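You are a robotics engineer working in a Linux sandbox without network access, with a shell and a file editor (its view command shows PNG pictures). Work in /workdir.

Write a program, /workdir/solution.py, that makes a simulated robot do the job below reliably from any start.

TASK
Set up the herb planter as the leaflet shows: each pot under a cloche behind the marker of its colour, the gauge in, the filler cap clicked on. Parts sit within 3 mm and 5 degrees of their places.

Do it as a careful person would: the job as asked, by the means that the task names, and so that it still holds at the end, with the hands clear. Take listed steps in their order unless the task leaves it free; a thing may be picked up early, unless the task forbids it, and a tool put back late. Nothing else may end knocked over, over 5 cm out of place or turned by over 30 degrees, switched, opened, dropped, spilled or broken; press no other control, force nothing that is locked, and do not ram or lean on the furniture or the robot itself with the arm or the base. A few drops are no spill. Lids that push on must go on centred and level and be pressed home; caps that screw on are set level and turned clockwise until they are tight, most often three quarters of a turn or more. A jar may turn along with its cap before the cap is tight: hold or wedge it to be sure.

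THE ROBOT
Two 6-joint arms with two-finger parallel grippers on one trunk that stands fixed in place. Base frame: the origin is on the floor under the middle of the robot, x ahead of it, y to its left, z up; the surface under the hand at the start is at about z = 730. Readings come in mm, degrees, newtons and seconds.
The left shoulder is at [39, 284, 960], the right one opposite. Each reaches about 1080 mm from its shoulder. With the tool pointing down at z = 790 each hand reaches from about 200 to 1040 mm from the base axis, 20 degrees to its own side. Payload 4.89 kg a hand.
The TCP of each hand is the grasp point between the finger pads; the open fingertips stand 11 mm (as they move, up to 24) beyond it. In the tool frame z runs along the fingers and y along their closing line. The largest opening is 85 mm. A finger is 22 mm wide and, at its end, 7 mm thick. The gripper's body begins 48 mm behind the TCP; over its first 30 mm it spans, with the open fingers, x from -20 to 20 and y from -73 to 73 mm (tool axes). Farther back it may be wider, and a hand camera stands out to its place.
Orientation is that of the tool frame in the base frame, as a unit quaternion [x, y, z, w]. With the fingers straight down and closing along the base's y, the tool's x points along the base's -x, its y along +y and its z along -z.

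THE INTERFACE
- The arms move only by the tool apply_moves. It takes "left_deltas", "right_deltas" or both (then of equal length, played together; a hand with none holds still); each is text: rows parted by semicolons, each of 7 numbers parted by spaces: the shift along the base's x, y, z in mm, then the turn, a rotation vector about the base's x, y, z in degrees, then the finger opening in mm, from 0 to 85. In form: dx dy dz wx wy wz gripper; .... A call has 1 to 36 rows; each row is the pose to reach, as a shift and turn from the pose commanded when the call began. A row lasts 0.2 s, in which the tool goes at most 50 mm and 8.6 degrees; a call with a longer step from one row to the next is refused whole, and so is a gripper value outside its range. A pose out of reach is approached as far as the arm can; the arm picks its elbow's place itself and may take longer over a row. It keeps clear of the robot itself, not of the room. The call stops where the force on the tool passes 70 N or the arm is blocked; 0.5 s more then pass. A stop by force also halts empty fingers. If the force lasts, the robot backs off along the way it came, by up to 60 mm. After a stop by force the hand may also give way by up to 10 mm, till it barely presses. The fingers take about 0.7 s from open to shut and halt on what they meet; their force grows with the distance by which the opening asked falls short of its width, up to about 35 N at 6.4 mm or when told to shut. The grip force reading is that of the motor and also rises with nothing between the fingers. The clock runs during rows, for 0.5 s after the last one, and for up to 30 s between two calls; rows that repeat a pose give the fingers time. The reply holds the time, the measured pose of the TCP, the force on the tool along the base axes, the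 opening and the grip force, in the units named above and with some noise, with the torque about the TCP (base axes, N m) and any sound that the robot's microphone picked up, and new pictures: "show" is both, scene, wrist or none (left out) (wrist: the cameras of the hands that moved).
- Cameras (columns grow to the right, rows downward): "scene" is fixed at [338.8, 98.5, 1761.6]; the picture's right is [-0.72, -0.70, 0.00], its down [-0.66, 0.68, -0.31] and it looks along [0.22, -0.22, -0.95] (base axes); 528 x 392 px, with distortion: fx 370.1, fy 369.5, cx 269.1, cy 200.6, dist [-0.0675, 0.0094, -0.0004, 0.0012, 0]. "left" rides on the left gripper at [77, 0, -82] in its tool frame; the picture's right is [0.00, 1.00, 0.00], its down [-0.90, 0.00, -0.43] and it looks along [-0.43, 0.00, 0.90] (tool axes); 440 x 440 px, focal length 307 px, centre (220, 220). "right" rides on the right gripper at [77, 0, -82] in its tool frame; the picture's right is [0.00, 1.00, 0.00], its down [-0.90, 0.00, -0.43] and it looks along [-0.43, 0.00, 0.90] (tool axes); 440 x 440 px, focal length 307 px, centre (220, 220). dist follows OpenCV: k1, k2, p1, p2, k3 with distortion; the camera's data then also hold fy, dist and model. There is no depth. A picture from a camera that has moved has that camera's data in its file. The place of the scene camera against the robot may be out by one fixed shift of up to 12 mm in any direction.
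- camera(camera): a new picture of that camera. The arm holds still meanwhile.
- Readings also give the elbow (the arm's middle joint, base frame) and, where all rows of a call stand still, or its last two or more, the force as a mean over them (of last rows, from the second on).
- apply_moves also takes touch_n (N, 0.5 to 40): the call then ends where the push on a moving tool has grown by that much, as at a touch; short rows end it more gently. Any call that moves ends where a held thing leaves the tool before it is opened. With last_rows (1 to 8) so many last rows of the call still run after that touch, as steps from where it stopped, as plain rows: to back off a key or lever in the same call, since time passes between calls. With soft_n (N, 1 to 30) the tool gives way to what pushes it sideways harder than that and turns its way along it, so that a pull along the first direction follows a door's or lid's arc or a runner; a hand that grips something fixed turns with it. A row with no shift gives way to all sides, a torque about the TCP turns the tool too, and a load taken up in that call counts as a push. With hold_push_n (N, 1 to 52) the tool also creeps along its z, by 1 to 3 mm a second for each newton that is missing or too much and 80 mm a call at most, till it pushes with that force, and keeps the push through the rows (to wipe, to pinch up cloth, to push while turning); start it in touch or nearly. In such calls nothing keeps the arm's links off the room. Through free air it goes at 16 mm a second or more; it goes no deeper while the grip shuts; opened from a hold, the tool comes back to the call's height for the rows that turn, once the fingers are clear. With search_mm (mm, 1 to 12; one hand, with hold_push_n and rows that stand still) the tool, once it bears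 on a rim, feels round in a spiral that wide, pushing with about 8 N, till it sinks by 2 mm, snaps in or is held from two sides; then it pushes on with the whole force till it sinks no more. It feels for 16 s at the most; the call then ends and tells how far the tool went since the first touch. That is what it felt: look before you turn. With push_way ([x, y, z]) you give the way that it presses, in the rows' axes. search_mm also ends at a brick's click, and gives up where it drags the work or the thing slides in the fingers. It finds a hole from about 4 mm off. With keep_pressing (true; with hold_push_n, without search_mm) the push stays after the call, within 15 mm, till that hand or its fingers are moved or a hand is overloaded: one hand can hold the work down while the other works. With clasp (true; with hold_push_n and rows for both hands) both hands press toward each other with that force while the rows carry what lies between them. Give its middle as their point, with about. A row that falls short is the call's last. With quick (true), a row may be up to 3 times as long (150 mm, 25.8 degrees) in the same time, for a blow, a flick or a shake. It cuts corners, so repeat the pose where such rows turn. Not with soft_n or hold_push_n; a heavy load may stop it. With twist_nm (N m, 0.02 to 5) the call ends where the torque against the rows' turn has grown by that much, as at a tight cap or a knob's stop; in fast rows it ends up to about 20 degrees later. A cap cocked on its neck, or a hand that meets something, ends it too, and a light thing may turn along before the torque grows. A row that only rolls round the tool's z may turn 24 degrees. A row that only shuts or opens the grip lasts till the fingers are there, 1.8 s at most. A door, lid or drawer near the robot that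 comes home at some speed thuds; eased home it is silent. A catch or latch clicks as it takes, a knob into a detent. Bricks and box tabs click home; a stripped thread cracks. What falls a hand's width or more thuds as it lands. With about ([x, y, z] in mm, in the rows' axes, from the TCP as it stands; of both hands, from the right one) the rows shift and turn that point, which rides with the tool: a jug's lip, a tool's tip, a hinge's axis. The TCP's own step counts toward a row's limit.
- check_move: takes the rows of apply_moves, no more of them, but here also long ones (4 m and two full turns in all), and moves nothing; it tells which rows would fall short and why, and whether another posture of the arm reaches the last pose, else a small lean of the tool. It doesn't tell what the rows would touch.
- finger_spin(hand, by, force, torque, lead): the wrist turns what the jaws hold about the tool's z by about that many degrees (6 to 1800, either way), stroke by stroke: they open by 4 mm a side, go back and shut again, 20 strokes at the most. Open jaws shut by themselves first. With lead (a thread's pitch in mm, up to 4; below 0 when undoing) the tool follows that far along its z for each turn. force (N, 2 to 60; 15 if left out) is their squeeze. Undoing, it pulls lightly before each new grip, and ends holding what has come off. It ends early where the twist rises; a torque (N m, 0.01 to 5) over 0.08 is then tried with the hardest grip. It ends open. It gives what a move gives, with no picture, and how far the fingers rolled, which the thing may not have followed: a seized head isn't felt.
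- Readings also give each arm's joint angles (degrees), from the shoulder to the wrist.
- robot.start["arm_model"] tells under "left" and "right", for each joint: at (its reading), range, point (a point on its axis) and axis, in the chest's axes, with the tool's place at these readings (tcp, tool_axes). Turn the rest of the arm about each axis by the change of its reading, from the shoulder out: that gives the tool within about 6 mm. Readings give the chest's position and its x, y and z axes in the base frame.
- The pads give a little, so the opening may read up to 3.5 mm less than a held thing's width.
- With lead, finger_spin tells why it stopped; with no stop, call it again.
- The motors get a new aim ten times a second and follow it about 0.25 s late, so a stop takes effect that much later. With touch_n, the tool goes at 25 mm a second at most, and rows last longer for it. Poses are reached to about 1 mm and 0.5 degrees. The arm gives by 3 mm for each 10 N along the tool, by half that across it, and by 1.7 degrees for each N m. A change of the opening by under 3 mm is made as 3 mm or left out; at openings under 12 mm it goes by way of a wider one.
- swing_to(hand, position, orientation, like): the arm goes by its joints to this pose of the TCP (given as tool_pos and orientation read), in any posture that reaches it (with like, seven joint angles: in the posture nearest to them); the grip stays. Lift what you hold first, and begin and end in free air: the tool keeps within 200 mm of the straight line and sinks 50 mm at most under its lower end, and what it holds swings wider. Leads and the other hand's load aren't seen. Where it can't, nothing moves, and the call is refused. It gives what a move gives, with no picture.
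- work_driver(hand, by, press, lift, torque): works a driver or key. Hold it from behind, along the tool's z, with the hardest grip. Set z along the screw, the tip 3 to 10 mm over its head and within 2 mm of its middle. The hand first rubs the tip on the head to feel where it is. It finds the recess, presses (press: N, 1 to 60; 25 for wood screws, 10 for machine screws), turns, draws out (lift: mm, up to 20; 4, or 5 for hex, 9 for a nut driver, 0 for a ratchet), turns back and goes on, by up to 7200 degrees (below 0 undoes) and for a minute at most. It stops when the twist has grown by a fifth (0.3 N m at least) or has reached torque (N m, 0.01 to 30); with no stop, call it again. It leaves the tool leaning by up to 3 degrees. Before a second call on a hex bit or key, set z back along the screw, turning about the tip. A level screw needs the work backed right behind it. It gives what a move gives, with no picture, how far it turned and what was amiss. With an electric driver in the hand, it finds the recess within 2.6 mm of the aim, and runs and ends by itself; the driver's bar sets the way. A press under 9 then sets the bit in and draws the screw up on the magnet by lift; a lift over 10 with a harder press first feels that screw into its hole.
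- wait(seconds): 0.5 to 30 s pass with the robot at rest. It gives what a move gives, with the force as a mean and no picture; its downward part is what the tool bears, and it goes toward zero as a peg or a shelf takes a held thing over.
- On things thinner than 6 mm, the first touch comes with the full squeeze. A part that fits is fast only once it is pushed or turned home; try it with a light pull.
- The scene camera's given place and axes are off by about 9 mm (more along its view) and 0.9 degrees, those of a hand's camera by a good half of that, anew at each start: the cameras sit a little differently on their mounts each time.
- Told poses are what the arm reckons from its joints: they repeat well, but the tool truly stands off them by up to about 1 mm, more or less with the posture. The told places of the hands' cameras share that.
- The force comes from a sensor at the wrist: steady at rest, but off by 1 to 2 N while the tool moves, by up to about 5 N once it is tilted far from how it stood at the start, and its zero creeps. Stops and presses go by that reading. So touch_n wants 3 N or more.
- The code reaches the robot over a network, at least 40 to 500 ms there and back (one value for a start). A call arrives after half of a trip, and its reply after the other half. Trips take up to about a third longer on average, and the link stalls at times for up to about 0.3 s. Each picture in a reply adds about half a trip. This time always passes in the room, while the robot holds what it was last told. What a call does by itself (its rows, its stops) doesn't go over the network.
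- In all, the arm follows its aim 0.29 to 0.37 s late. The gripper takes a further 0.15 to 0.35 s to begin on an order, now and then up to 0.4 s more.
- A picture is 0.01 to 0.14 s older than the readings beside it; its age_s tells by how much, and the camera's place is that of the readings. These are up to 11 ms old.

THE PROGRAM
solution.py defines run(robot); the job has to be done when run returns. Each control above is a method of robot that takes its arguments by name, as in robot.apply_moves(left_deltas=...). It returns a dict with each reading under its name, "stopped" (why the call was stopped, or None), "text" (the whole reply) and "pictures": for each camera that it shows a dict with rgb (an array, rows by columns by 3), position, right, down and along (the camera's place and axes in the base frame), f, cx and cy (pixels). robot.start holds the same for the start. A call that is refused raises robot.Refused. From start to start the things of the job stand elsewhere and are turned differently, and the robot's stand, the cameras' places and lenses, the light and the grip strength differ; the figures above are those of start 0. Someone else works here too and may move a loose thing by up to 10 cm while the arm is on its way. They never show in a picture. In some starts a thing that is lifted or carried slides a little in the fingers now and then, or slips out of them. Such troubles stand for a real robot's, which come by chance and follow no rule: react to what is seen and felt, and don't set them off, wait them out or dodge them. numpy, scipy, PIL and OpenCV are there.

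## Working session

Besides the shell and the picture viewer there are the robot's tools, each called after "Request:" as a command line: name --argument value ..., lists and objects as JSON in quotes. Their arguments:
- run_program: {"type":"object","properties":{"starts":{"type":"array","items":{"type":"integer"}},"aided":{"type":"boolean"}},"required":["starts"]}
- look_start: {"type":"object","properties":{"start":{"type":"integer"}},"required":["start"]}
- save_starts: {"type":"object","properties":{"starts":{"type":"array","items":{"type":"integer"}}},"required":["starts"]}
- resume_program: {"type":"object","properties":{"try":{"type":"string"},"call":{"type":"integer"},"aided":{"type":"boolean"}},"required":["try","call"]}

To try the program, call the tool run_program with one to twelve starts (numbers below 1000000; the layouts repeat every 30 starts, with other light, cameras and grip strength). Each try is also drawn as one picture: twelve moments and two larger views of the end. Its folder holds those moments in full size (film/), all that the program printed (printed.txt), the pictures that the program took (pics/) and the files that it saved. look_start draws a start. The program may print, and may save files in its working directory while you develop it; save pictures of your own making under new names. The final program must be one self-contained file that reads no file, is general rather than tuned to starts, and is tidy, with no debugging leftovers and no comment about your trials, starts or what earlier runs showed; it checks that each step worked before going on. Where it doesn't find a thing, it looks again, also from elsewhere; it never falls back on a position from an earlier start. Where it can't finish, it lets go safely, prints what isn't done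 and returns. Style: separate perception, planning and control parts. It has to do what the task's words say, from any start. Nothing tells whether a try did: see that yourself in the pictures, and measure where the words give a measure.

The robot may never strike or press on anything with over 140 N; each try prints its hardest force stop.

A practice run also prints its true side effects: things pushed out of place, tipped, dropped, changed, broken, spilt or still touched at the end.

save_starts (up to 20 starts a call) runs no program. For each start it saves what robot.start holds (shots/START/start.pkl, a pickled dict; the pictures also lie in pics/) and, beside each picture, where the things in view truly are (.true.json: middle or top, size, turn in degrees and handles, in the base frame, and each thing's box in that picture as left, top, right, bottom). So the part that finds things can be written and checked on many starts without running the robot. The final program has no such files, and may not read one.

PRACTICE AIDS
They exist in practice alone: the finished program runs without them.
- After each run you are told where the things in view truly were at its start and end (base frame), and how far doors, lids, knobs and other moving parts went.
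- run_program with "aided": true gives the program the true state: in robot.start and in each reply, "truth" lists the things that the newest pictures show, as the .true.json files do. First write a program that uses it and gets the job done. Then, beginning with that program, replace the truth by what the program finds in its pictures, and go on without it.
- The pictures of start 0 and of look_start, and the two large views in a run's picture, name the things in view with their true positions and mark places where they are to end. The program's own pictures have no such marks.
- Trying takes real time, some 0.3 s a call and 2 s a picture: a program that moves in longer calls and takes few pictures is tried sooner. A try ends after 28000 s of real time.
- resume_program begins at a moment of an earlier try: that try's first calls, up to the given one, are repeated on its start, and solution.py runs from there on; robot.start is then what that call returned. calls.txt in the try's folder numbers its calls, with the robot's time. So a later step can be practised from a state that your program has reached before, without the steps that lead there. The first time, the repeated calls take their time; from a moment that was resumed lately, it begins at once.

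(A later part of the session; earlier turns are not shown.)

```bash
cd /workdir && cat dev/src/00_head.py dev/src/10_model.py
```

```text
"""Sets up the herb planter in the order of its leaflet.

The trough is drawn to a free place that both arms reach. The deck, the filler
cap, the pots, the markers, the gauge and the cloches then go on one by one.
Each part is measured with a hand camera where it stands, again in the fingers
and once more at its place. Lengths are in mm, angles in degrees, forces in N;
a pose is a 4 x 4 matrix.
"""
import itertools
from dataclasses import dataclass, field, replace
from functools import cached_property

import cv2
import numpy as np
from scipy.ndimage import binary_fill_holes, gaussian_filter1d
from scipy.optimize import least_squares
from scipy.spatial import ConvexHull
from scipy.spatial.transform import Rotation


# =============================================================================
# Geometry
# =============================================================================

UP = np.array([0.0, 0.0, 1.0])
inv = np.linalg.inv
norm = np.linalg.norm


def shift(x=0.0, y=0.0, z=0.0):
    pose = np.eye(4)
    pose[:3, 3] = x, y, z
    return pose


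def turn(x=0.0, y=0.0, z=0.0):
    """The pose of a rotation vector."""
    pose = np.eye(4)
    pose[:3, :3] = cv2.Rodrigues(np.radians([x, y, z], dtype=float))[0]
    return pose


def nudge(six):
    """The pose of a shift followed by a rotation vector."""
    pose = turn(*six[3:])
    pose[:3, 3] = six[:3]
    return pose


def rotvec(pose):
    return Rotation.from_matrix(pose[:3, :3]).as_rotvec(degrees=True)


def apply(pose, points):
    return np.asarray(points, float) @ pose[:3, :3].T + pose[:3, 3]


def origin(pose):
    return pose[:3, 3].copy()


def at_height(pose, z):
    return shift(z=z - pose[2, 3]) @ pose


def distance(pose, other):
    return norm(origin(pose) - origin(other))


def yaw_of(pose):
    return np.degrees(np.arctan2(pose[1, 0], pose[0, 0]))


def tilt_of(pose):
    return np.degrees(np.arccos(np.clip(pose[2, 2], -1, 1)))


def wrap(angle, period=360.0):
    return (angle + period / 2) % period - period / 2


def unit(vectors):
    return vectors / np.maximum(norm(vectors, axis=-1, keepdims=True), 1e-9)


def ring(radius, z=0.0, centre=(0.0, 0.0), count=48):
    angle = np.arange(count) * 2 * np.pi / count
    return np.c_[centre[0] + radius * np.cos(angle), centre[1] + radius * np.sin(angle), np.full(count, z)]


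def mirrored(half, z=0.0):
    """A level polygon that is symmetric about the x axis, from its corners on one side."""
    outline = np.vstack([half, np.multiply(half[::-1], [1, -1])])
    return np.c_[outline, np.full(len(outline), z)]


def rectangle(x, y, z=0.0):
    """A level rectangle, from its two ranges."""
    return np.array([(x[0], y[0], z), (x[1], y[0], z), (x[1], y[1], z), (x[0], y[1], z)], float)


def rounded_rectangle(half_x, half_y, radius, z=0.0):
    angle = np.radians(np.linspace(0, 90, 7))
    arc = np.c_[half_x - radius + radius * np.cos(angle), half_y - radius + radius * np.sin(angle)]
    outline = np.vstack([arc, arc[::-1] * [-1, 1], -arc, arc[::-1] * [1, -1]])
    return np.c_[outline, np.full(len(outline), z)]


def resample(polygon, spacing):
    """Evenly spaced points on a closed polygon, and its direction at each."""
    closed = np.vstack([polygon, polygon[:1]])
    steps = np.diff(closed, axis=0)
    lengths = norm(steps, axis=1)
    ends = np.cumsum(lengths)
    count = max(8, int(ends[-1] / spacing))
    along = (np.arange(count) + 0.5) * ends[-1] / count
    side = np.searchsorted(ends, along)
    share = 1 - (ends[side] - along) / lengths[side]
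    return closed[side] + share[:, None] * steps[side], unit(steps[side])


class Solid:
    """The convex solid that some outlines span."""

    def __init__(self, *outlines):
        self.corners = np.vstack(outlines)
        self.faces = np.unique(ConvexHull(self.corners).equations.round(3), axis=0)

    def hides(self, eye, points, margin):
        """Which points lie behind the solid, or within `margin` of being so."""
        rate = (points - eye) @ self.faces[:, :3].T
        crossing = (margin - self.faces[:, 3] - self.faces[:, :3] @ eye) / np.where(rate == 0, 1e-9, rate)
        enter = np.where(rate < 0, crossing, 0.0).max(1)
        leave = np.where(rate >= 0, crossing, 1.0).min(1)
        return enter < np.minimum(leave, 1.0)


def lathe(*profile, centre=(0.0, 0.0)):
    """A round solid, from pairs of radius and height."""
    return Solid(*(ring(radius, z, centre) for radius, z in profile))


def box(x, y, z):
    return Solid(rectangle(x, y, z[0]), rectangle(x, y, z[1]))
# =============================================================================
# The kit and the hand, by their dimensions
# =============================================================================

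TABLE_Z = 730.0
BOARD_Z = TABLE_Z + 10.0
HERB_COLOURS = ("red", "yellow", "blue")

# A part's frame lies in the middle of its foot. The deck's lies in the middle
# of its top face, with the filler neck toward +x and the rail toward -y.
HALF_LENGTH, HALF_WIDTH, CORNER = 145.0, 55.0, 22.0
TROUGH_HEIGHT, TROUGH_WALL = 58.0, 6.0
DECK_PLATE, DECK_LIP = 4.0, 7.0
HOLE_X, HOLE_Y, HOLE_RADIUS = (-92.0, -16.0, 60.0), 10.0, 25.5
NECK, NECK_TOP, CAP_TOP = (117.0, 22.0), 12.0, 16.6
SOCKET, SOCKET_TOP = (117.0, -20.0), 8.0
RAIL_X, RAIL_Y, RAIL_TOP = (-118.0, 86.0), -42.0, 16.0


def planter_outline(z):
    return rounded_rectangle(HALF_LENGTH, HALF_WIDTH, CORNER, z)


def rail_outline(z):
    return rectangle(RAIL_X, (RAIL_Y - 6.0, RAIL_Y + 6.0), z)


def on_its_side(middle, slope=0.0):
    """The frame of a part that lies along x, with this point of its axis at the origin."""
    return turn(y=90 - slope) @ turn(z=90) @ shift(z=-middle)


def upside_down(height):
    return shift(z=height) @ turn(x=180)


@dataclass(eq=False)
class Posture:
    """A way in which a part rests, described in a level frame."""
    section: list       # outlines of the level cut by which it is sought from above
    symmetry: float     # the turn after which it looks the same; 0 for any turn
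    grip: tuple         # where the fingertips go; they close along y
    width: float        # what then lies between them
    rest: float = 0.0   # the level frame's height over the ground
    frame: np.ndarray = field(default_factory=shift)    # the part's own frame
    on_edge: bool = False                               # whether it has to be pushed flat before it is taken

    @property
    def lying(self):
        return abs(self.frame[2, 2]) < 0.9


def marker_on_edge(slant, rest, span):
    """The posture of a marker that has toppled in its own plane; the level frame lies in the middle of its plate."""
    return Posture([rectangle(span, (-2.5, 2.5))], 360, (0, 0, 11 - rest), 3, rest,
                   frame=turn(y=slant) @ shift(z=-26), on_edge=True)


@dataclass(eq=False)
class Kind:
    """A sort of part: how it looks, what room it takes and how it is handled."""
    pieces: list        # solids in the part's own colour; the first still shows when the part is in
    bulk: list          # outlines that a hand has to keep clear of
    entry: float        # its height over its seat when it starts to go in
    upright: Posture
    fallen: tuple = ()  # the postures in which it may rest after a fall, the nearest to upright first
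    holder: tuple = ()  # outlines of the rack or stand in which it waits
    black: tuple = ()   # its black solids
    marks: tuple = ()   # level edges within its outline, each with the cue that is bright above it
    mouth: tuple = ()   # the same for its underside, each with the cue that is bright inside it
    large: bool = False

    @property
    def postures(self):
        return [self.upright, *self.fallen]

    @property
    def solids(self):
        return [*self.pieces, *self.black]


TROUGH = Kind(
    pieces=[Solid(planter_outline(0), planter_outline(TROUGH_HEIGHT))],
    bulk=[planter_outline(TROUGH_HEIGHT), planter_outline(TROUGH_HEIGHT / 2)], entry=0, large=True,
    upright=Posture([planter_outline(TROUGH_HEIGHT)], 180, (0, TROUGH_WALL / 2 - HALF_WIDTH, 32), TROUGH_WALL))
DECK = Kind(
    pieces=[Solid(planter_outline(-DECK_PLATE), planter_outline(0))],
    bulk=[planter_outline(0), rail_outline(RAIL_TOP), ring(11.2, NECK_TOP, NECK), ring(9.5, SOCKET_TOP, SOCKET)],
    entry=DECK_LIP, large=True,
    upright=Posture([planter_outline(0), *(ring(HOLE_RADIUS, 0, (x, HOLE_Y)) for x in HOLE_X)],
                    360, (0, RAIL_Y, 2.5), 12, rest=DECK_PLATE + DECK_LIP))
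CAP = Kind(
    pieces=[lathe((14.8, 0), (14.8, 15.7), (14.0, CAP_TOP))],
    mouth=((ring(11.2, -0.6), "dark"),),
    bulk=[ring(15, CAP_TOP), ring(15, 6)], entry=NECK_TOP,
    upright=Posture([ring(14, 14)], 0, (0, 0, 3), 30),
    fallen=(Posture([rectangle((-8, 8), (-14, 14))], 360, (0, 0, -6), 30, rest=14.8, frame=on_its_side(8.3)),
            Posture([ring(14, 14)], 0, (0, 0, 3), 30, frame=upside_down(CAP_TOP))))
POT = Kind(
    pieces=[lathe((28.2, 41.7), (28.2, 54.2), (27.5, 55.8), (26, 56.4)), lathe((19.4, 0), (25, 42))],
    marks=((ring(25.9, 55.6), "dark"),),
    bulk=[ring(12, 56), ring(28, 56), ring(28, 42), ring(22, 20)], entry=42,
    upright=Posture([ring(28.5, 53), ring(24, 53)], 0, (0, 0, 44.5), 56),
    fallen=(Posture([mirrored([(24, 28), (13, 28), (-28, 19)])], 360, (19, 0, -2), 56,
                    rest=24.4, frame=on_its_side(28, slope=12)),
            Posture([ring(26, 14)], 0, (0, 0, 4), 56, frame=upside_down(56.4))))
MARKER = Kind(
    pieces=[box((-17, 17), (-1.5, 1.5), (15, 37)),
            Solid(*(rectangle((-x, x), (-1.5, 1.5), z) for x, z in ((3.5, 0), (6, 2.5), (6, 15))))],
    bulk=[rectangle((-17, 17), (-1.5, 1.5), z) for z in (37, 20)], entry=15,
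    holder=(rectangle((-26, 26), (-6, 6), 14),),
    upright=Posture([rectangle((-16, 16), (-2.5, 2.5), 27)], 180, (0, 0, 18), 3, rest=1),
    fallen=(Posture([mirrored([(15, 17), (-7, 17), (-7, 6), (-22, 6)], 1.5)], 360, (4, 0, -1.5), 34,
                    rest=1.5, frame=on_its_side(22)),
            marker_on_edge(48, 20, (-15, 15)), marker_on_edge(90, 17, (-25, 11)), marker_on_edge(180, 11, (-16, 16))))
GAUGE = Kind(
    pieces=[lathe((7.3, 59), (7.3, 84), (6.3, 86), (4.5, 87))],
    black=(lathe((9, 55.5), (9, 59)), lathe((3.6, 0), (4.65, 1.5), (4.65, 55.5))),
    marks=tuple((ring(7.3, z), "white") for z in (59.0, 64.6, 72.8, 81.1)),
    bulk=[ring(7.5, 87), ring(7.5, 73), ring(9, 59), ring(5, 40), ring(5, 20), ring(5, 2)], entry=55.5,
    holder=(ring(13, 30), ring(13, 10)),
    upright=Posture([ring(7.5, 80)], 0, (0, 0, 63), 14.5),
    fallen=(Posture([rectangle((-14, 14), (-7, 7))], 360, (-37, 0, -8), 9.3,
                    rest=10, frame=on_its_side(73, slope=4.4)),))
CLOCHE = Kind(
    pieces=[lathe((9, 66), (9, 75), (8.2, 76))],
    mouth=((ring(32.4), "rgb"),),
    bulk=[ring(9, 76), ring(14, 64), ring(24, 56), ring(32.5, 42), ring(32.5, 20), ring(32.5, 5)], entry=14,
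    upright=Posture([ring(8.5, 73)], 0, (0, 0, 66), 18),
    fallen=(Posture([ring(7.5)], 360, (-41, 0, 20), 65, rest=10.5, frame=on_its_side(71, slope=-34)),))


@dataclass(eq=False)
class Thing:
    """One of the parts, with what is known of it."""
    name: str
    kind: Kind
    colour: str
    place: np.ndarray = None        # its seat, in the frame of the part that takes it
    pose: np.ndarray = None         # where it rests; None while it is lost or in a hand
    posture: Posture = None
    last_seen: np.ndarray = None    # the point near which a lost thing is sought first
    handled: bool = False           # whether a hand has had it, so that it may have fallen
    done: bool = False              # whether it sits in its seat

    @property
    def lost(self):
        return self.pose is None or self.last_seen is not None

    @property
    def fallen(self):
        return self.posture in self.kind.fallen

    @property
    def level_frame(self):
        return self.pose @ inv(self.posture.frame)

    def points(self, outlines):
        return apply(self.pose, np.vstack([resample(outline, 4.0)[0] for outline in outlines]))


DOWN = np.diag([-1.0, 1.0, -1.0, 1.0])
MOUNT = shift(77.0, 0.0, -81.6) @ turn(y=-25.48) @ turn(z=90.0)
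FULL_OPENING, PAD_HALF = 85.0, 11.0


def tip_reach(gap):
    """How far the fingertips stand beyond the TCP at this opening."""
    link = 57.15
    return -32.9 + link * np.sqrt(1 - ((gap / 2 - 5.5) / link) ** 2)


def finger_boxes(gap):
    """Boxes in the tool frame that hold the fingers, each as its lowest and highest corner."""
    tip, half = tip_reach(gap), gap / 2
    one_side = [((-11, half, tip - 8), (11, half + 7, tip)),
                ((-11, half, tip - 38), (11, half + 13, tip - 8)),
                ((-19.5, half + 1, tip - 56), (19.5, half + 34, tip - 35)),
                ((-19.5, min(half, 6), -95), (19.5, min(half + 46, 73), tip - 56))]
    other_side = [((low[0], -high[1], low[2]), (high[0], -low[1], high[2])) for low, high in one_side]
    return np.array(one_side + other_side, float)


BODY_BOXES = np.array([((-20, -42, -80), (20, 42, -48)), ((-38, -38, -200), (38, 38, -72)),
                       ((-58, -22, -115), (-35, 22, -72)), ((68, -17, -112), (106, 17, -73))], float)


def hand_boxes(gap):
    return np.vstack([finger_boxes(gap), BODY_BOXES])


def hand_points(gap):
    """Points all through the hand, in the tool frame."""
    return np.vstack([list(itertools.product(*(np.linspace(low, high, int((high - low) / 6) + 2)
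                                               for low, high in corners.T))) for corners in hand_boxes(gap)])
```

```bash
cd /workdir && cat dev/src/20_view.py dev/src/25_fit.py
```

```text
# =============================================================================
# Perception: pictures
# =============================================================================

TABLE_RGB = np.array([130.0, 158.0, 122.0])

# Ranges of hue, saturation and brightness in a picture that is balanced on the table's green.
COLOUR_RANGES = {"red": [((-15, 19), (0.48, 1), (0.2, 9))],
                 "yellow": [((38, 66), (0.5, 1), (0.35, 9))],
                 "blue": [((198, 240), (0.42, 1), (0.2, 9))],
                 "teal": [((160, 194), (0.33, 1), (0.3, 9))],
                 "green": [((113, 148), (0.33, 1), (0.15, 9))],
                 "white": [((-60, 300), (0, 0.18), (0.66, 9))],
                 "beige": [((30, 80), (0, 0.36), (0.5, 9)), ((-60, 300), (0, 0.08), (0.7, 9))],
                 "grey": [((140, 260), (0, 0.28), (0.15, 0.7)), ((-60, 300), (0, 0.07), (0.15, 0.62))],
                 "wood": [((20, 36), (0.4, 0.8), (0.25, 0.9))],
                 "table": [((85, 135), (0.13, 0.36), (0.25, 9))]}

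# The same for faces that are turned up into the glare of the light.
GLARE_RANGES = {"red": [((-15, 15), (0.27, 1), (0.7, 9))],
                "yellow": [((34, 58), (0.24, 1), (0.7, 9))],
                "blue": [((198, 240), (0.25, 1), (0.7, 9))]}

# Weights of red, green and blue under which a thing of this colour is brighter than its background.
COLOUR_CUES = {"red": (1.0, -2.0, 0.6), "yellow": (0.0, 1.0, -0.8), "blue": (-1.0, 0.0, 1.0),
               "teal": (-1.0, 0.0, 1.0), "green": (-0.7, 1.0, -0.6), "white": (0.5, 0.0, 0.5),
               "dark": (-0.33, -0.33, -0.33)}


class Camera:
    """What is known of a hand camera. Its views share it, so they all gain from a better calibration."""

    def __init__(self, position):
        self.mount = shift(*(position - origin(MOUNT))) @ MOUNT     # as told, in the tool frame
        self.offset = np.zeros(6)                                   # what that is off by
        self.gain = np.ones(3)
        self.calibrated = False

    def balance(self, views):
        """Takes out the camera's colour cast, so that the table gets its usual green."""
        pixels = np.vstack([view.raw[::3, ::3].reshape(-1, 3) for view in views]).astype(float)
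        green = pixels[(pixels[:, 1] > 1.04 * pixels[:, [0, 2]].max(1)) & (pixels[:, 1] > 60)]
        if len(green) > 0.05 * len(pixels):
            self.gain = TABLE_RGB / np.median(green, axis=0)


class View:
    """A picture of a hand camera, with its geometry."""

    def __init__(self, picture, camera, gap):
        self.raw = np.asarray(picture["rgb"])[..., :3]
        self.camera, self.gap = camera, gap
        self.load = None    # the solids of what the hand holds, and their pose
        axes = np.array([picture["right"], picture["down"], picture["along"]], float).T
        self.told = shift(*picture["position"])
        self.told[:3, :3] = Rotation.from_matrix(axes).as_matrix()
        self.tool = self.told @ inv(camera.mount)
        focal, column, row = picture["f"], picture["cx"] - 0.5, picture["cy"] - 0.5
        self.lens = np.array([[focal, 0, column], [0, focal, row], [0, 0, 1]])

    @property
    def eye(self):
        return apply(self.told, self.camera.offset[:3])

    def projection(self, offset=None):
        return self.lens @ inv(self.told @ nudge(self.camera.offset if offset is None else offset))[:3]

    def project(self, points, offset=None):
        projection = self.projection(offset)
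        scaled = points @ projection[:, :3].T + projection[:, 3]
        return scaled[..., :2] / np.maximum(scaled[..., 2:], 1.0)

    def on_plane(self, pixel, z):
        """The point at height z that shows at this pixel."""
        ray = np.linalg.solve(self.projection()[:, :3], np.r_[pixel, 1.0])
        return self.eye + ray * (z - self.eye[2]) / ray[2]

    def inside(self, pixels, margin=3.0):
        size = np.array(self.raw.shape[1::-1])
        return ((pixels > margin) & (pixels < size - 1 - margin)).all(-1)

    def behind_fingers(self, points, margin=0.6):
        to_tool = inv(self.tool)
        eye = apply(to_tool, self.eye)
        rays = apply(to_tool, points) - eye
        rays = np.where(abs(rays) < 1e-9, 1e-9, rays)[:, None]
        boxes = finger_boxes(self.gap)
        low, high = (boxes[:, 0] - margin - eye) / rays, (boxes[:, 1] + margin - eye) / rays
        enter, leave = np.minimum(low, high).max(2), np.maximum(low, high).min(2)
        return ((enter < leave) & (enter < 1) & (leave > 0)).any(1)

    def shows(self, points):
        return self.inside(self.project(points)) & ~self.behind_fingers(points)

    def silhouette(self, solids, margin):
        """The pixels that convex solids cover, each given by its corners in the base frame."""
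        mask = np.zeros(self.raw.shape[:2], np.uint8)
        for corners in solids:
            pixels = np.clip(self.project(corners), -5000, 5000).round().astype(np.int32)
            cv2.fillConvexPoly(mask, cv2.convexHull(pixels), 1)
        return cv2.dilate(mask, np.ones((2 * margin + 1,) * 2, np.uint8)) > 0

    @cached_property
    def unhidden(self):
        boxes = [np.array(list(itertools.product(*corners.T))) for corners in finger_boxes(self.gap)]
        return ~self.silhouette([apply(self.tool, corners) for corners in boxes], 3)

    @property
    def rgb(self):
        gain = self.camera.gain
        return np.minimum(self.raw * gain, 255 * gain.min()).astype(np.float32)

    @property
    def hsv(self):
        """Hue (-60 to 300), saturation and brightness, as three images."""
        hue, saturation, brightness = cv2.split(cv2.cvtColor(self.rgb / 255, cv2.COLOR_RGB2HSV))
        return np.where(hue > 300, hue - 360, hue), saturation, brightness

    def mask(self, colour, glare=False):
        """The pixels of this colour."""
        hsv = self.hsv
        return self.unhidden & np.any(
            [np.all([(low <= image) & (image <= high) for image, (low, high) in zip(hsv, ranges)], axis=0)
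             for ranges in COLOUR_RANGES[colour] + (GLARE_RANGES.get(colour, []) if glare else [])], axis=0)

    def cue(self, name):
        """An image in which things of this colour are bright; "rgb" is the picture itself."""
        picture = self.raw.astype(np.float32)
        return picture if name == "rgb" else picture @ (self.camera.gain * COLOUR_CUES[name]).astype(np.float32)


class Chart:
    """A square grid on a level plane, onto which pictures are mapped as if seen from straight above."""

    def __init__(self, centre, reach, cell):
        self.cell = cell
        self.corner = np.array(centre[:2], float) - reach
        self.size = 2 * int(reach / cell) + 1

    def cells(self, points):
        return (points[..., :2] - self.corner) / self.cell

    def point(self, column, row):
        return self.corner + self.cell * np.stack([column, row], axis=-1)

    def draw(self, view, image, z):
        plane = np.array([[self.cell, 0, self.corner[0]], [0, self.cell, self.corner[1]], [0, 0, z], [0, 0, 1]])
        return cv2.warpPerspective(image.astype(np.float32), view.projection() @ plane, (self.size, self.size),
                                   flags=cv2.INTER_LINEAR | cv2.WARP_INVERSE_MAP)

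    def share(self, views, masks, z):
        """For each cell, the share of the views of it in which it lies on their mask."""
        seen = sum(self.draw(view, view.unhidden, z) for view in views)
        return sum(self.draw(view, mask, z) for view, mask in zip(views, masks)) / np.maximum(seen, 0.5)

    def largest_patch(self, cells):
        """The convex outline of the largest broad patch of these cells, or None."""
        contours = cv2.findContours(broad(cells), cv2.RETR_EXTERNAL, cv2.CHAIN_APPROX_SIMPLE)[0]
        return self.point(*cv2.convexHull(max(contours, key=cv2.contourArea))[:, 0].T) if contours else None


def broad(mask):
    """A mask without its specks and thin lines."""
    return cv2.morphologyEx(mask.astype(np.uint8), cv2.MORPH_OPEN, np.ones((7, 7), np.uint8))


def depth_within(outline, point):
    """How far a point lies inside an outline, seen from above; below 0 outside it."""
    return cv2.pointPolygonTest(outline[:, :2].astype(np.float32), (float(point[0]), float(point[1])), True)


def section_kernel(section, yaw, cell):
    """A filter that gives 1 where a section is filled and its surroundings are empty."""
    fine = 4
    half = int((norm(section[0][:, :2], axis=1).max() + 16) / cell)
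    side = (2 * half + 1) * fine
    core = np.zeros((side, side), np.uint8)
    outlines = [apply(turn(z=yaw), outline)[:, :2] * fine / cell + (side - 1) / 2 for outline in section]
    cv2.fillPoly(core, [outline.round().astype(np.int32) for outline in outlines], 1)
    away = cv2.distanceTransform(1 - core, cv2.DIST_L2, 3) * cell / fine
    halo = (away > 4) & (away < 14)
    kernel = core / core.sum() - halo / halo.sum()
    return kernel.reshape(2 * half + 1, fine, 2 * half + 1, fine).sum((1, 3)).astype(np.float32)


def seek(thing, posture, views, centre, reach, ground):
    """Yields likely level frames of a thing that rests near the centre, each with a score, the best first."""
    large = thing.kind.large
    chart = Chart(centre, reach + 160 * large, 4.0 if large else 2.0)
    masks = [view.mask(thing.colour, glare=posture is not thing.kind.upright) for view in views]
    filled = chart.share(views, masks, ground + posture.rest + posture.section[0][0, 2])
    score, yaws = np.zeros_like(filled), np.zeros_like(filled)
    for yaw in np.arange(0, posture.symmetry or 1, 4.0 if large else 10.0) - posture.symmetry / 2:
        kernel = section_kernel(posture.section, yaw, chart.cell)
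        response = cv2.filter2D(filled, -1, kernel, borderType=cv2.BORDER_CONSTANT)
        yaws[response > score] = yaw
        score = np.maximum(score, response)
    while score.max() > 0.2:
        row, column = np.unravel_index(score.argmax(), score.shape)
        yield shift(*chart.point(column, row), ground + posture.rest) @ turn(z=yaws[row, column]), score.max()
        cv2.circle(score, (int(column), int(row)), int(30 / chart.cell), 0, -1)


def leaflet_panel(view):
    """The pixels of the leaflet's view from above: a dark panel on white paper that holds the teal cap."""
    _, saturation, brightness = view.hsv
    paper = (brightness > 0.62) & (saturation < 0.25)
    ink = broad(~paper) & view.unhidden
    teal = view.mask("teal")
    for contour in sorted(cv2.findContours(ink, cv2.RETR_LIST, cv2.CHAIN_APPROX_NONE)[0], key=cv2.contourArea)[::-1]:
        panel = cv2.fillConvexPoly(np.zeros_like(ink), cv2.convexHull(contour), 1)
        border = cv2.dilate(panel, np.ones((7, 7), np.uint8)) > cv2.dilate(panel, np.ones((3, 3), np.uint8))
        if (panel.sum() > 600 and view.inside(contour[:, 0]).all() and (teal & (panel > 0)).sum() > 5
                and (paper & view.unhidden)[border].mean() > 0.75 and np.median(brightness[panel > 0]) < 0.45):
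            return panel > 0
    return None


def read_leaflet(view):
    """The colours of the herbs from the deck's far end to its filler end, if the view shows them."""
    panel = leaflet_panel(view)
    if panel is None:
        return None
    pixels = np.argwhere(panel)
    length = np.linalg.svd(pixels - pixels.mean(0), full_matrices=False)[2][0]
    along = (pixels @ length - (pixels @ length).min()) / np.ptp(pixels @ length)
    if np.median(along[view.mask("teal")[panel]]) < 0.5:
        along = 1 - along
    deck_x = (2 * along - 1) * HALF_LENGTH
    hue, saturation, brightness = (image[panel] for image in view.hsv)
    chroma = np.maximum(saturation * brightness - 0.08, 0)
    amounts = {}
    for colour in HERB_COLOURS:
        low, high = COLOUR_RANGES[colour][0][0]
        weight = chroma * ((low - 5 < hue) & (hue < high - 5))
        amounts[colour] = np.array([weight[abs(deck_x - x) < 30].sum() for x in HOLE_X])
    if any(amount.max() < max(0.3, 0.65 * amount.sum()) for amount in amounts.values()):
        return None
    order = sorted(HERB_COLOURS, key=lambda colour: amounts[colour].argmax())
    return order if [amounts[colour].argmax() for colour in order] == [0, 1, 2] else None
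# =============================================================================
# Perception: fitting shapes to the edges in pictures
# =============================================================================

@dataclass
class Edges:
    """Points on the edges of a shape, with the edges' directions and outward sides."""
    points: np.ndarray
    along: np.ndarray
    outward: np.ndarray
    cue: str = "rgb"

    def where(self, keep):
        return Edges(self.points[keep], self.along[keep], self.outward[keep], self.cue)

    def moved(self, pose):
        return Edges(apply(pose, self.points), self.along @ pose[:3, :3].T, self.outward @ pose[:3, :3].T, self.cue)

    def facing(self, eye):
        """How squarely the wall under each point faces the eye."""
        return (unit(eye - self.points) * self.outward).sum(1)

    def unhidden(self, eye, solids, pose=np.eye(4), beyond=1.0):
        """The points that solids at this pose leave in sight; with `beyond`, those that have none behind either."""
        eye, probes = apply(inv(pose), eye), apply(inv(pose), self.points + 1.4 * self.outward)
        probes = eye + beyond * (probes - eye)
        keep = np.ones(len(probes), bool)
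        for solid in solids:
            keep &= ~solid.hides(eye, probes, 0.5)
        return self.where(keep)


def level_edges(polygon, spacing, cue="rgb"):
    """The edges of a level polygon whose corners run anticlockwise."""
    points, along = resample(polygon, spacing)
    return Edges(points, along, np.cross(along, UP), cue)


def line_edges(start, end, count, outward, cue="rgb"):
    start, end = np.array(start, float), np.array(end, float)
    points = start + (np.arange(count)[:, None] + 0.5) / count * (end - start)
    return Edges(points, np.tile(unit(end - start), (count, 1)), np.tile(np.array(outward, float), (count, 1)), cue)


def outline_edges(solid, eye, cue, spacing=1.5):
    """The outline of a solid as it shows from the eye."""
    sight = unit(solid.corners.mean(0) - eye)
    rays = solid.corners - eye
    flat = 1000 * rays @ np.linalg.svd(sight[None])[2][1:].T / (rays @ sight)[:, None]
    hull = solid.corners[cv2.convexHull(flat.astype(np.float32), returnPoints=False).ravel()]
    points, along = resample(hull, spacing)
    outward = unit(np.cross(along, points - eye))
    outward *= np.sign(((points - hull.mean(0)) * outward).sum(1))[:, None]
    return Edges(points, along, outward, cue)


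def part_edges(thing, eye):
    """The edges of a small part that show from the eye."""
    kind = thing.kind
    sunk = thing.done or (kind.holder and not thing.fallen)
    pieces = kind.pieces[:1] if sunk else kind.pieces
    result = [outline_edges(solid, eye, thing.colour).unhidden(eye, pieces, beyond=2.0).unhidden(eye, kind.black)
              for solid in pieces]
    if thing.fallen:
        result += [outline_edges(solid, eye, "dark").unhidden(eye, kind.solids, beyond=2.0) for solid in kind.black]
        return result + [level_edges(outline, 1.5, cue).unhidden(eye, kind.solids) for outline, cue in kind.mouth]
    for outline, cue in kind.marks:
        edges = level_edges(outline, 1.5, cue)
        result.append(edges.where(edges.facing(eye) > 0.1))
    return result


def trough_edges(eye):
    rim = level_edges(planter_outline(TROUGH_HEIGHT), 4.0, "white")
    return [rim.where(rim.facing(eye) < 0.0)]


def deck_edges(eye, seated):
    outline = level_edges(planter_outline(0), 6.0)
    x, y = outline.points[:, 0], outline.points[:, 1]
    behind_rail = (y < -50) & (x > RAIL_X[0] - 25) & (x < RAIL_X[1] + 25) & (eye[1] > RAIL_Y + 0.25 * eye[2])
    rail = level_edges(rail_outline(RAIL_TOP), 8.0)
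    result = [outline.where((outline.facing(eye) < 0.05) & ~behind_rail), rail.where(rail.facing(eye) > 0.15),
              level_edges(ring(7.65, NECK_TOP, NECK), 2.5, "dark"),
              level_edges(ring(5.2, SOCKET_TOP, SOCKET), 2.0, "dark")]
    if seated:
        seam = level_edges(planter_outline(-DECK_PLATE), 6.0, "dark")
        result.append(seam.where(seam.facing(eye) > 0.15))
    for hole_x in HOLE_X:
        hole = level_edges(ring(HOLE_RADIUS, 0.0, (hole_x, HOLE_Y)), 4.0)
        result.append(hole.where(hole.facing(eye) > -0.05))
        for side in (-1, 1):
            slot_x, slot_y = hole_x + 6.2 * side, RAIL_Y + 1.7 * side
            result += [line_edges((hole_x - 4.5, slot_y, RAIL_TOP), (hole_x + 4.5, slot_y, RAIL_TOP),
                                  5, (0, side, 0), "dark"),
                       line_edges((slot_x, RAIL_Y - 0.8, RAIL_TOP), (slot_x, RAIL_Y + 0.8, RAIL_TOP),
                                  3, (side, 0, 0), "dark")]
    return result


def finger_edges(gap):
    """The edges of the pads of the open fingers, in the tool frame."""
    tip = tip_reach(gap)
    result = []
    for side in (-1, 1):
        y = side * gap / 2
        result += [line_edges((-10.7, y, tip - 33), (-10.7, y, tip - 9), 16, (-1, 0, 0), "dark"),
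                   line_edges((-5, y, tip), (5, y, tip), 10, (0, 0, 1), "dark"),
                   line_edges((11.2, y + side * 1.4, tip - 34), (11.2, y + side * 1.4, tip - 9), 10,
                              (0, side, 0), "dark"),
                   line_edges((11.2, y + side * 1.5, tip - 3.3), (11.2, y + side * 5.5, tip - 3.3), 6, (0, 0, 1))]
    return result


def edge_pixels(view, edges, pose):
    """Where edges show in a view, with their directions and their outward normals there."""
    pixels, ahead, outside = (view.project(apply(pose, edges.points + 0.1 * way))
                              for way in (0, edges.along, edges.outward))
    along = unit(ahead - pixels)
    normals = along[:, ::-1] * [-1, 1]
    return pixels, along, normals * np.where((normals * (outside - pixels)).sum(1) < 0, -1, 1)[:, None]


def sample(image, pixels):
    pixels = pixels.astype(np.float32)
    return cv2.remap(image, pixels[..., 0], pixels[..., 1], cv2.INTER_CUBIC, borderMode=cv2.BORDER_REPLICATE)


class Matches:
    """Where a picture shows the edges of a shape, each point sought within `reach` pixels across its edge."""
    STEP = 0.25

    def __init__(self, view, groups, pose, reach):
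        self.view, self.sought = view, 0
        found = [(np.zeros((0, 3)), np.zeros((0, 2)), np.zeros((0, 2)))]
        for cue in sorted({edges.cue for edges in groups}):
            points, along, outward = (np.vstack([getattr(edges, name) for edges in groups if edges.cue == cue])
                                      for name in ("points", "along", "outward"))
            if len(points):
                self.sought += len(points)
                found.append(self._seek(Edges(points, along, outward, cue), pose, reach))
        self.points, self.pixels, self.normals = (np.vstack(column) for column in zip(*found))

    def _seek(self, edges, pose, reach):
        pixels, along, normals = edge_pixels(self.view, edges, pose)
        offsets = np.arange(-reach - 1.5, reach + 1.51, self.STEP)
        image = self.view.cue(edges.cue)
        profile = np.mean([sample(image, (pixels + aside * along)[:, None] + offsets[:, None] * normals[:, None])
                           for aside in (-0.8, 0.0, 0.8)], axis=0)
        slope = gaussian_filter1d(profile, 2.4, axis=1, order=1, mode="nearest") / self.STEP
        slope = norm(slope, axis=2) / 1.5 if edges.cue == "rgb" else -slope
        middle = slope[:, 1:-1]
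        peaks = (middle >= slope[:, :-2]) & (middle > slope[:, 2:]) & (abs(offsets[1:-1]) <= reach)
        best = np.where(peaks, middle * np.exp(-0.5 * (offsets[1:-1] / reach) ** 2), 0).argmax(1)
        rows = np.arange(len(best))
        before, peak, after = (slope[rows, best + k] for k in range(3))
        place = offsets[best + 1] + self.STEP * 0.5 * (before - after) / np.minimum(before - 2 * peak + after, -1e-6)
        good = peaks[rows, best] & (peak > 4.0)
        return edges.points[good], (pixels + place[:, None] * normals)[good], normals[good]

    def errors(self, pose, offset=None):
        return ((self.view.project(apply(pose, self.points), offset) - self.pixels) * self.normals).sum(1)


def shown_edges(view, shape, pose):
    """`shape` gives the edges that show from a view's eye, both in the shape's frame."""
    groups = [edges.where(view.shows(apply(pose, edges.points))) for edges in shape(apply(inv(pose), view.eye))]
    if view.load is not None:
        solids, held = view.load
        groups = [edges.unhidden(apply(inv(pose), view.eye), solids, inv(pose) @ held) for edges in groups]
    return [edges for edges in groups if len(edges.points)]


def match_shape(view, shape, pose, reach):
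    return Matches(view, shown_edges(view, shape, pose), pose, reach)


@dataclass
class Fit:
    pose: np.ndarray
    share: float    # of the edge points in view, how many were found where the pose puts them
    count: int
    spread: float   # how far the shape could shift on the level without the pictures telling

    @property
    def glimpsed(self):
        return self.share > 0.35 and self.count >= 15

    @property
    def shows(self):
        return self.share > 0.55 and self.count >= 15

    @property
    def good(self):
        return self.shows and self.spread < 2.0


def fit_shape(shape, views, guess, leeway, reach=8.0, pivot=np.eye(4)):
    """The pose near `guess` at which a shape's edges lie on those in the pictures.

    `leeway` tells how far the shape is expected to shift along the pivot's axes and to turn about them.
    """
    change, leeway = np.zeros(6), np.array(leeway, float)

    def pose(six):
        return guess @ pivot @ nudge(six) @ inv(pivot)

    def errors(six):
        return np.concatenate([match.errors(pose(six)) for match in matches])

    for span in [span for span in (14, 8, 5, 3, 2, 1.5) if span <= reach]:
        matches = [match_shape(view, shape, pose(change), span) for view in views]
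        for _ in range(4):
            error = errors(change)
            slopes = np.array([(errors(change + 0.01 * axis) - error) / 0.01 for axis in np.eye(6)]).T
            weight = 1 / (1 + (error / (0.3 * span)) ** 2)
            certainty = slopes.T @ (weight[:, None] * slopes) + np.diag(leeway ** -2)
            change = change - np.linalg.solve(certainty, slopes.T @ (weight * error) + change / leeway ** 2)
    count = int((abs(errors(change)) < 1.0).sum())
    spread = np.linalg.eigvalsh(certainty[:2, :2])[0] ** -0.5
    return Fit(pose(change), count / max(1, sum(match.sought for match in matches)), count, spread)


def seek_slide(shape, view, pose, way):
    """The pose to which a shape has slid this way: where its crosswise edges show the most contrast."""
    slides = np.arange(-3.0, 20.0, 0.5)
    score = np.zeros(len(slides))
    for edges in shown_edges(view, shape, pose):
        normals = edge_pixels(view, edges, pose)[2]
        track = view.project(apply(pose, edges.points + slides[:, None, None] * way))
        crosswise = (unit(track[-1] - track[0]) * normals).sum(1) ** 2
        inside, outside = (sample(view.cue(edges.cue), track + side * normals) for side in (-1.5, 1.5))
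        contrast = norm(inside - outside, axis=2) if edges.cue == "rgb" else np.maximum(inside - outside, 0)
        score += np.sqrt(contrast) @ crosswise
    return pose @ shift(*(way * slides[(score * (1 - 0.01 * abs(slides))).argmax()]))


def seek_fingers(view):
    """A first calibration of a hand camera, from where the open fingers show."""
    light = cv2.GaussianBlur(np.log(view.raw.mean(2) + 20), (0, 0), 1.5)
    groups = [edges for edges in finger_edges(view.gap) if edges.cue == "dark"]
    points = np.vstack([edges.points for edges in groups])
    outward = np.vstack([edges.outward for edges in groups])
    steps = np.arange(-14.0, 14.1, 1.0)
    trials = np.array(list(itertools.product(steps, steps, steps[::2])))
    moved = trials @ view.told[:3, :3].T

    def brightness(side):
        return sample(light, view.project(apply(view.tool, points + side * outward) - moved[:, None], np.zeros(6)))

    contrast = np.minimum(brightness(1.0) - brightness(-1.0), 0.5).sum(1)
    view.camera.offset = np.r_[trials[contrast.argmax()], 0, 0, 0]
    calibrate([view], reaches=(5, 3, 2, 1.5))


def calibrate(views, shape=None, pose=np.eye(4), reaches=(5, 3, 2, 1.5)):
    """Refines a camera's offset from views of its open fingers and, if given, of a shape at rest.

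    Returns the share of the shape's edges that then fit.
    """
    camera = views[0].camera
    leeway = np.array([10, 10, 10, 0.5, 0.5, 0.5, 10, 10, 3, 0.3, 0.3, 3])
    finger_weight = (0.6 if shape else 1.0) / np.sqrt(len(views))

    def errors(values):
        return np.concatenate([finger_weight * match.errors(match.view.tool, values[:6]) for match in fingers]
                              + [match.errors(pose @ nudge(values[6:]), values[:6]) for match in others]
                              + [0.3 * values / leeway])

    for reach in reaches:
        fingers = [Matches(view, finger_edges(view.gap), view.tool, reach) for view in views]
        others = [match_shape(view, shape, pose, reach) for view in views if shape]
        values = least_squares(errors, np.r_[camera.offset, np.zeros(6)], loss="cauchy", f_scale=0.25 * reach).x
        camera.offset, pose = values[:6], pose @ nudge(values[6:])
    return sum((abs(match.errors(pose)) < 1.0).sum() for match in others) / max(1, sum(m.sought for m in others))
```

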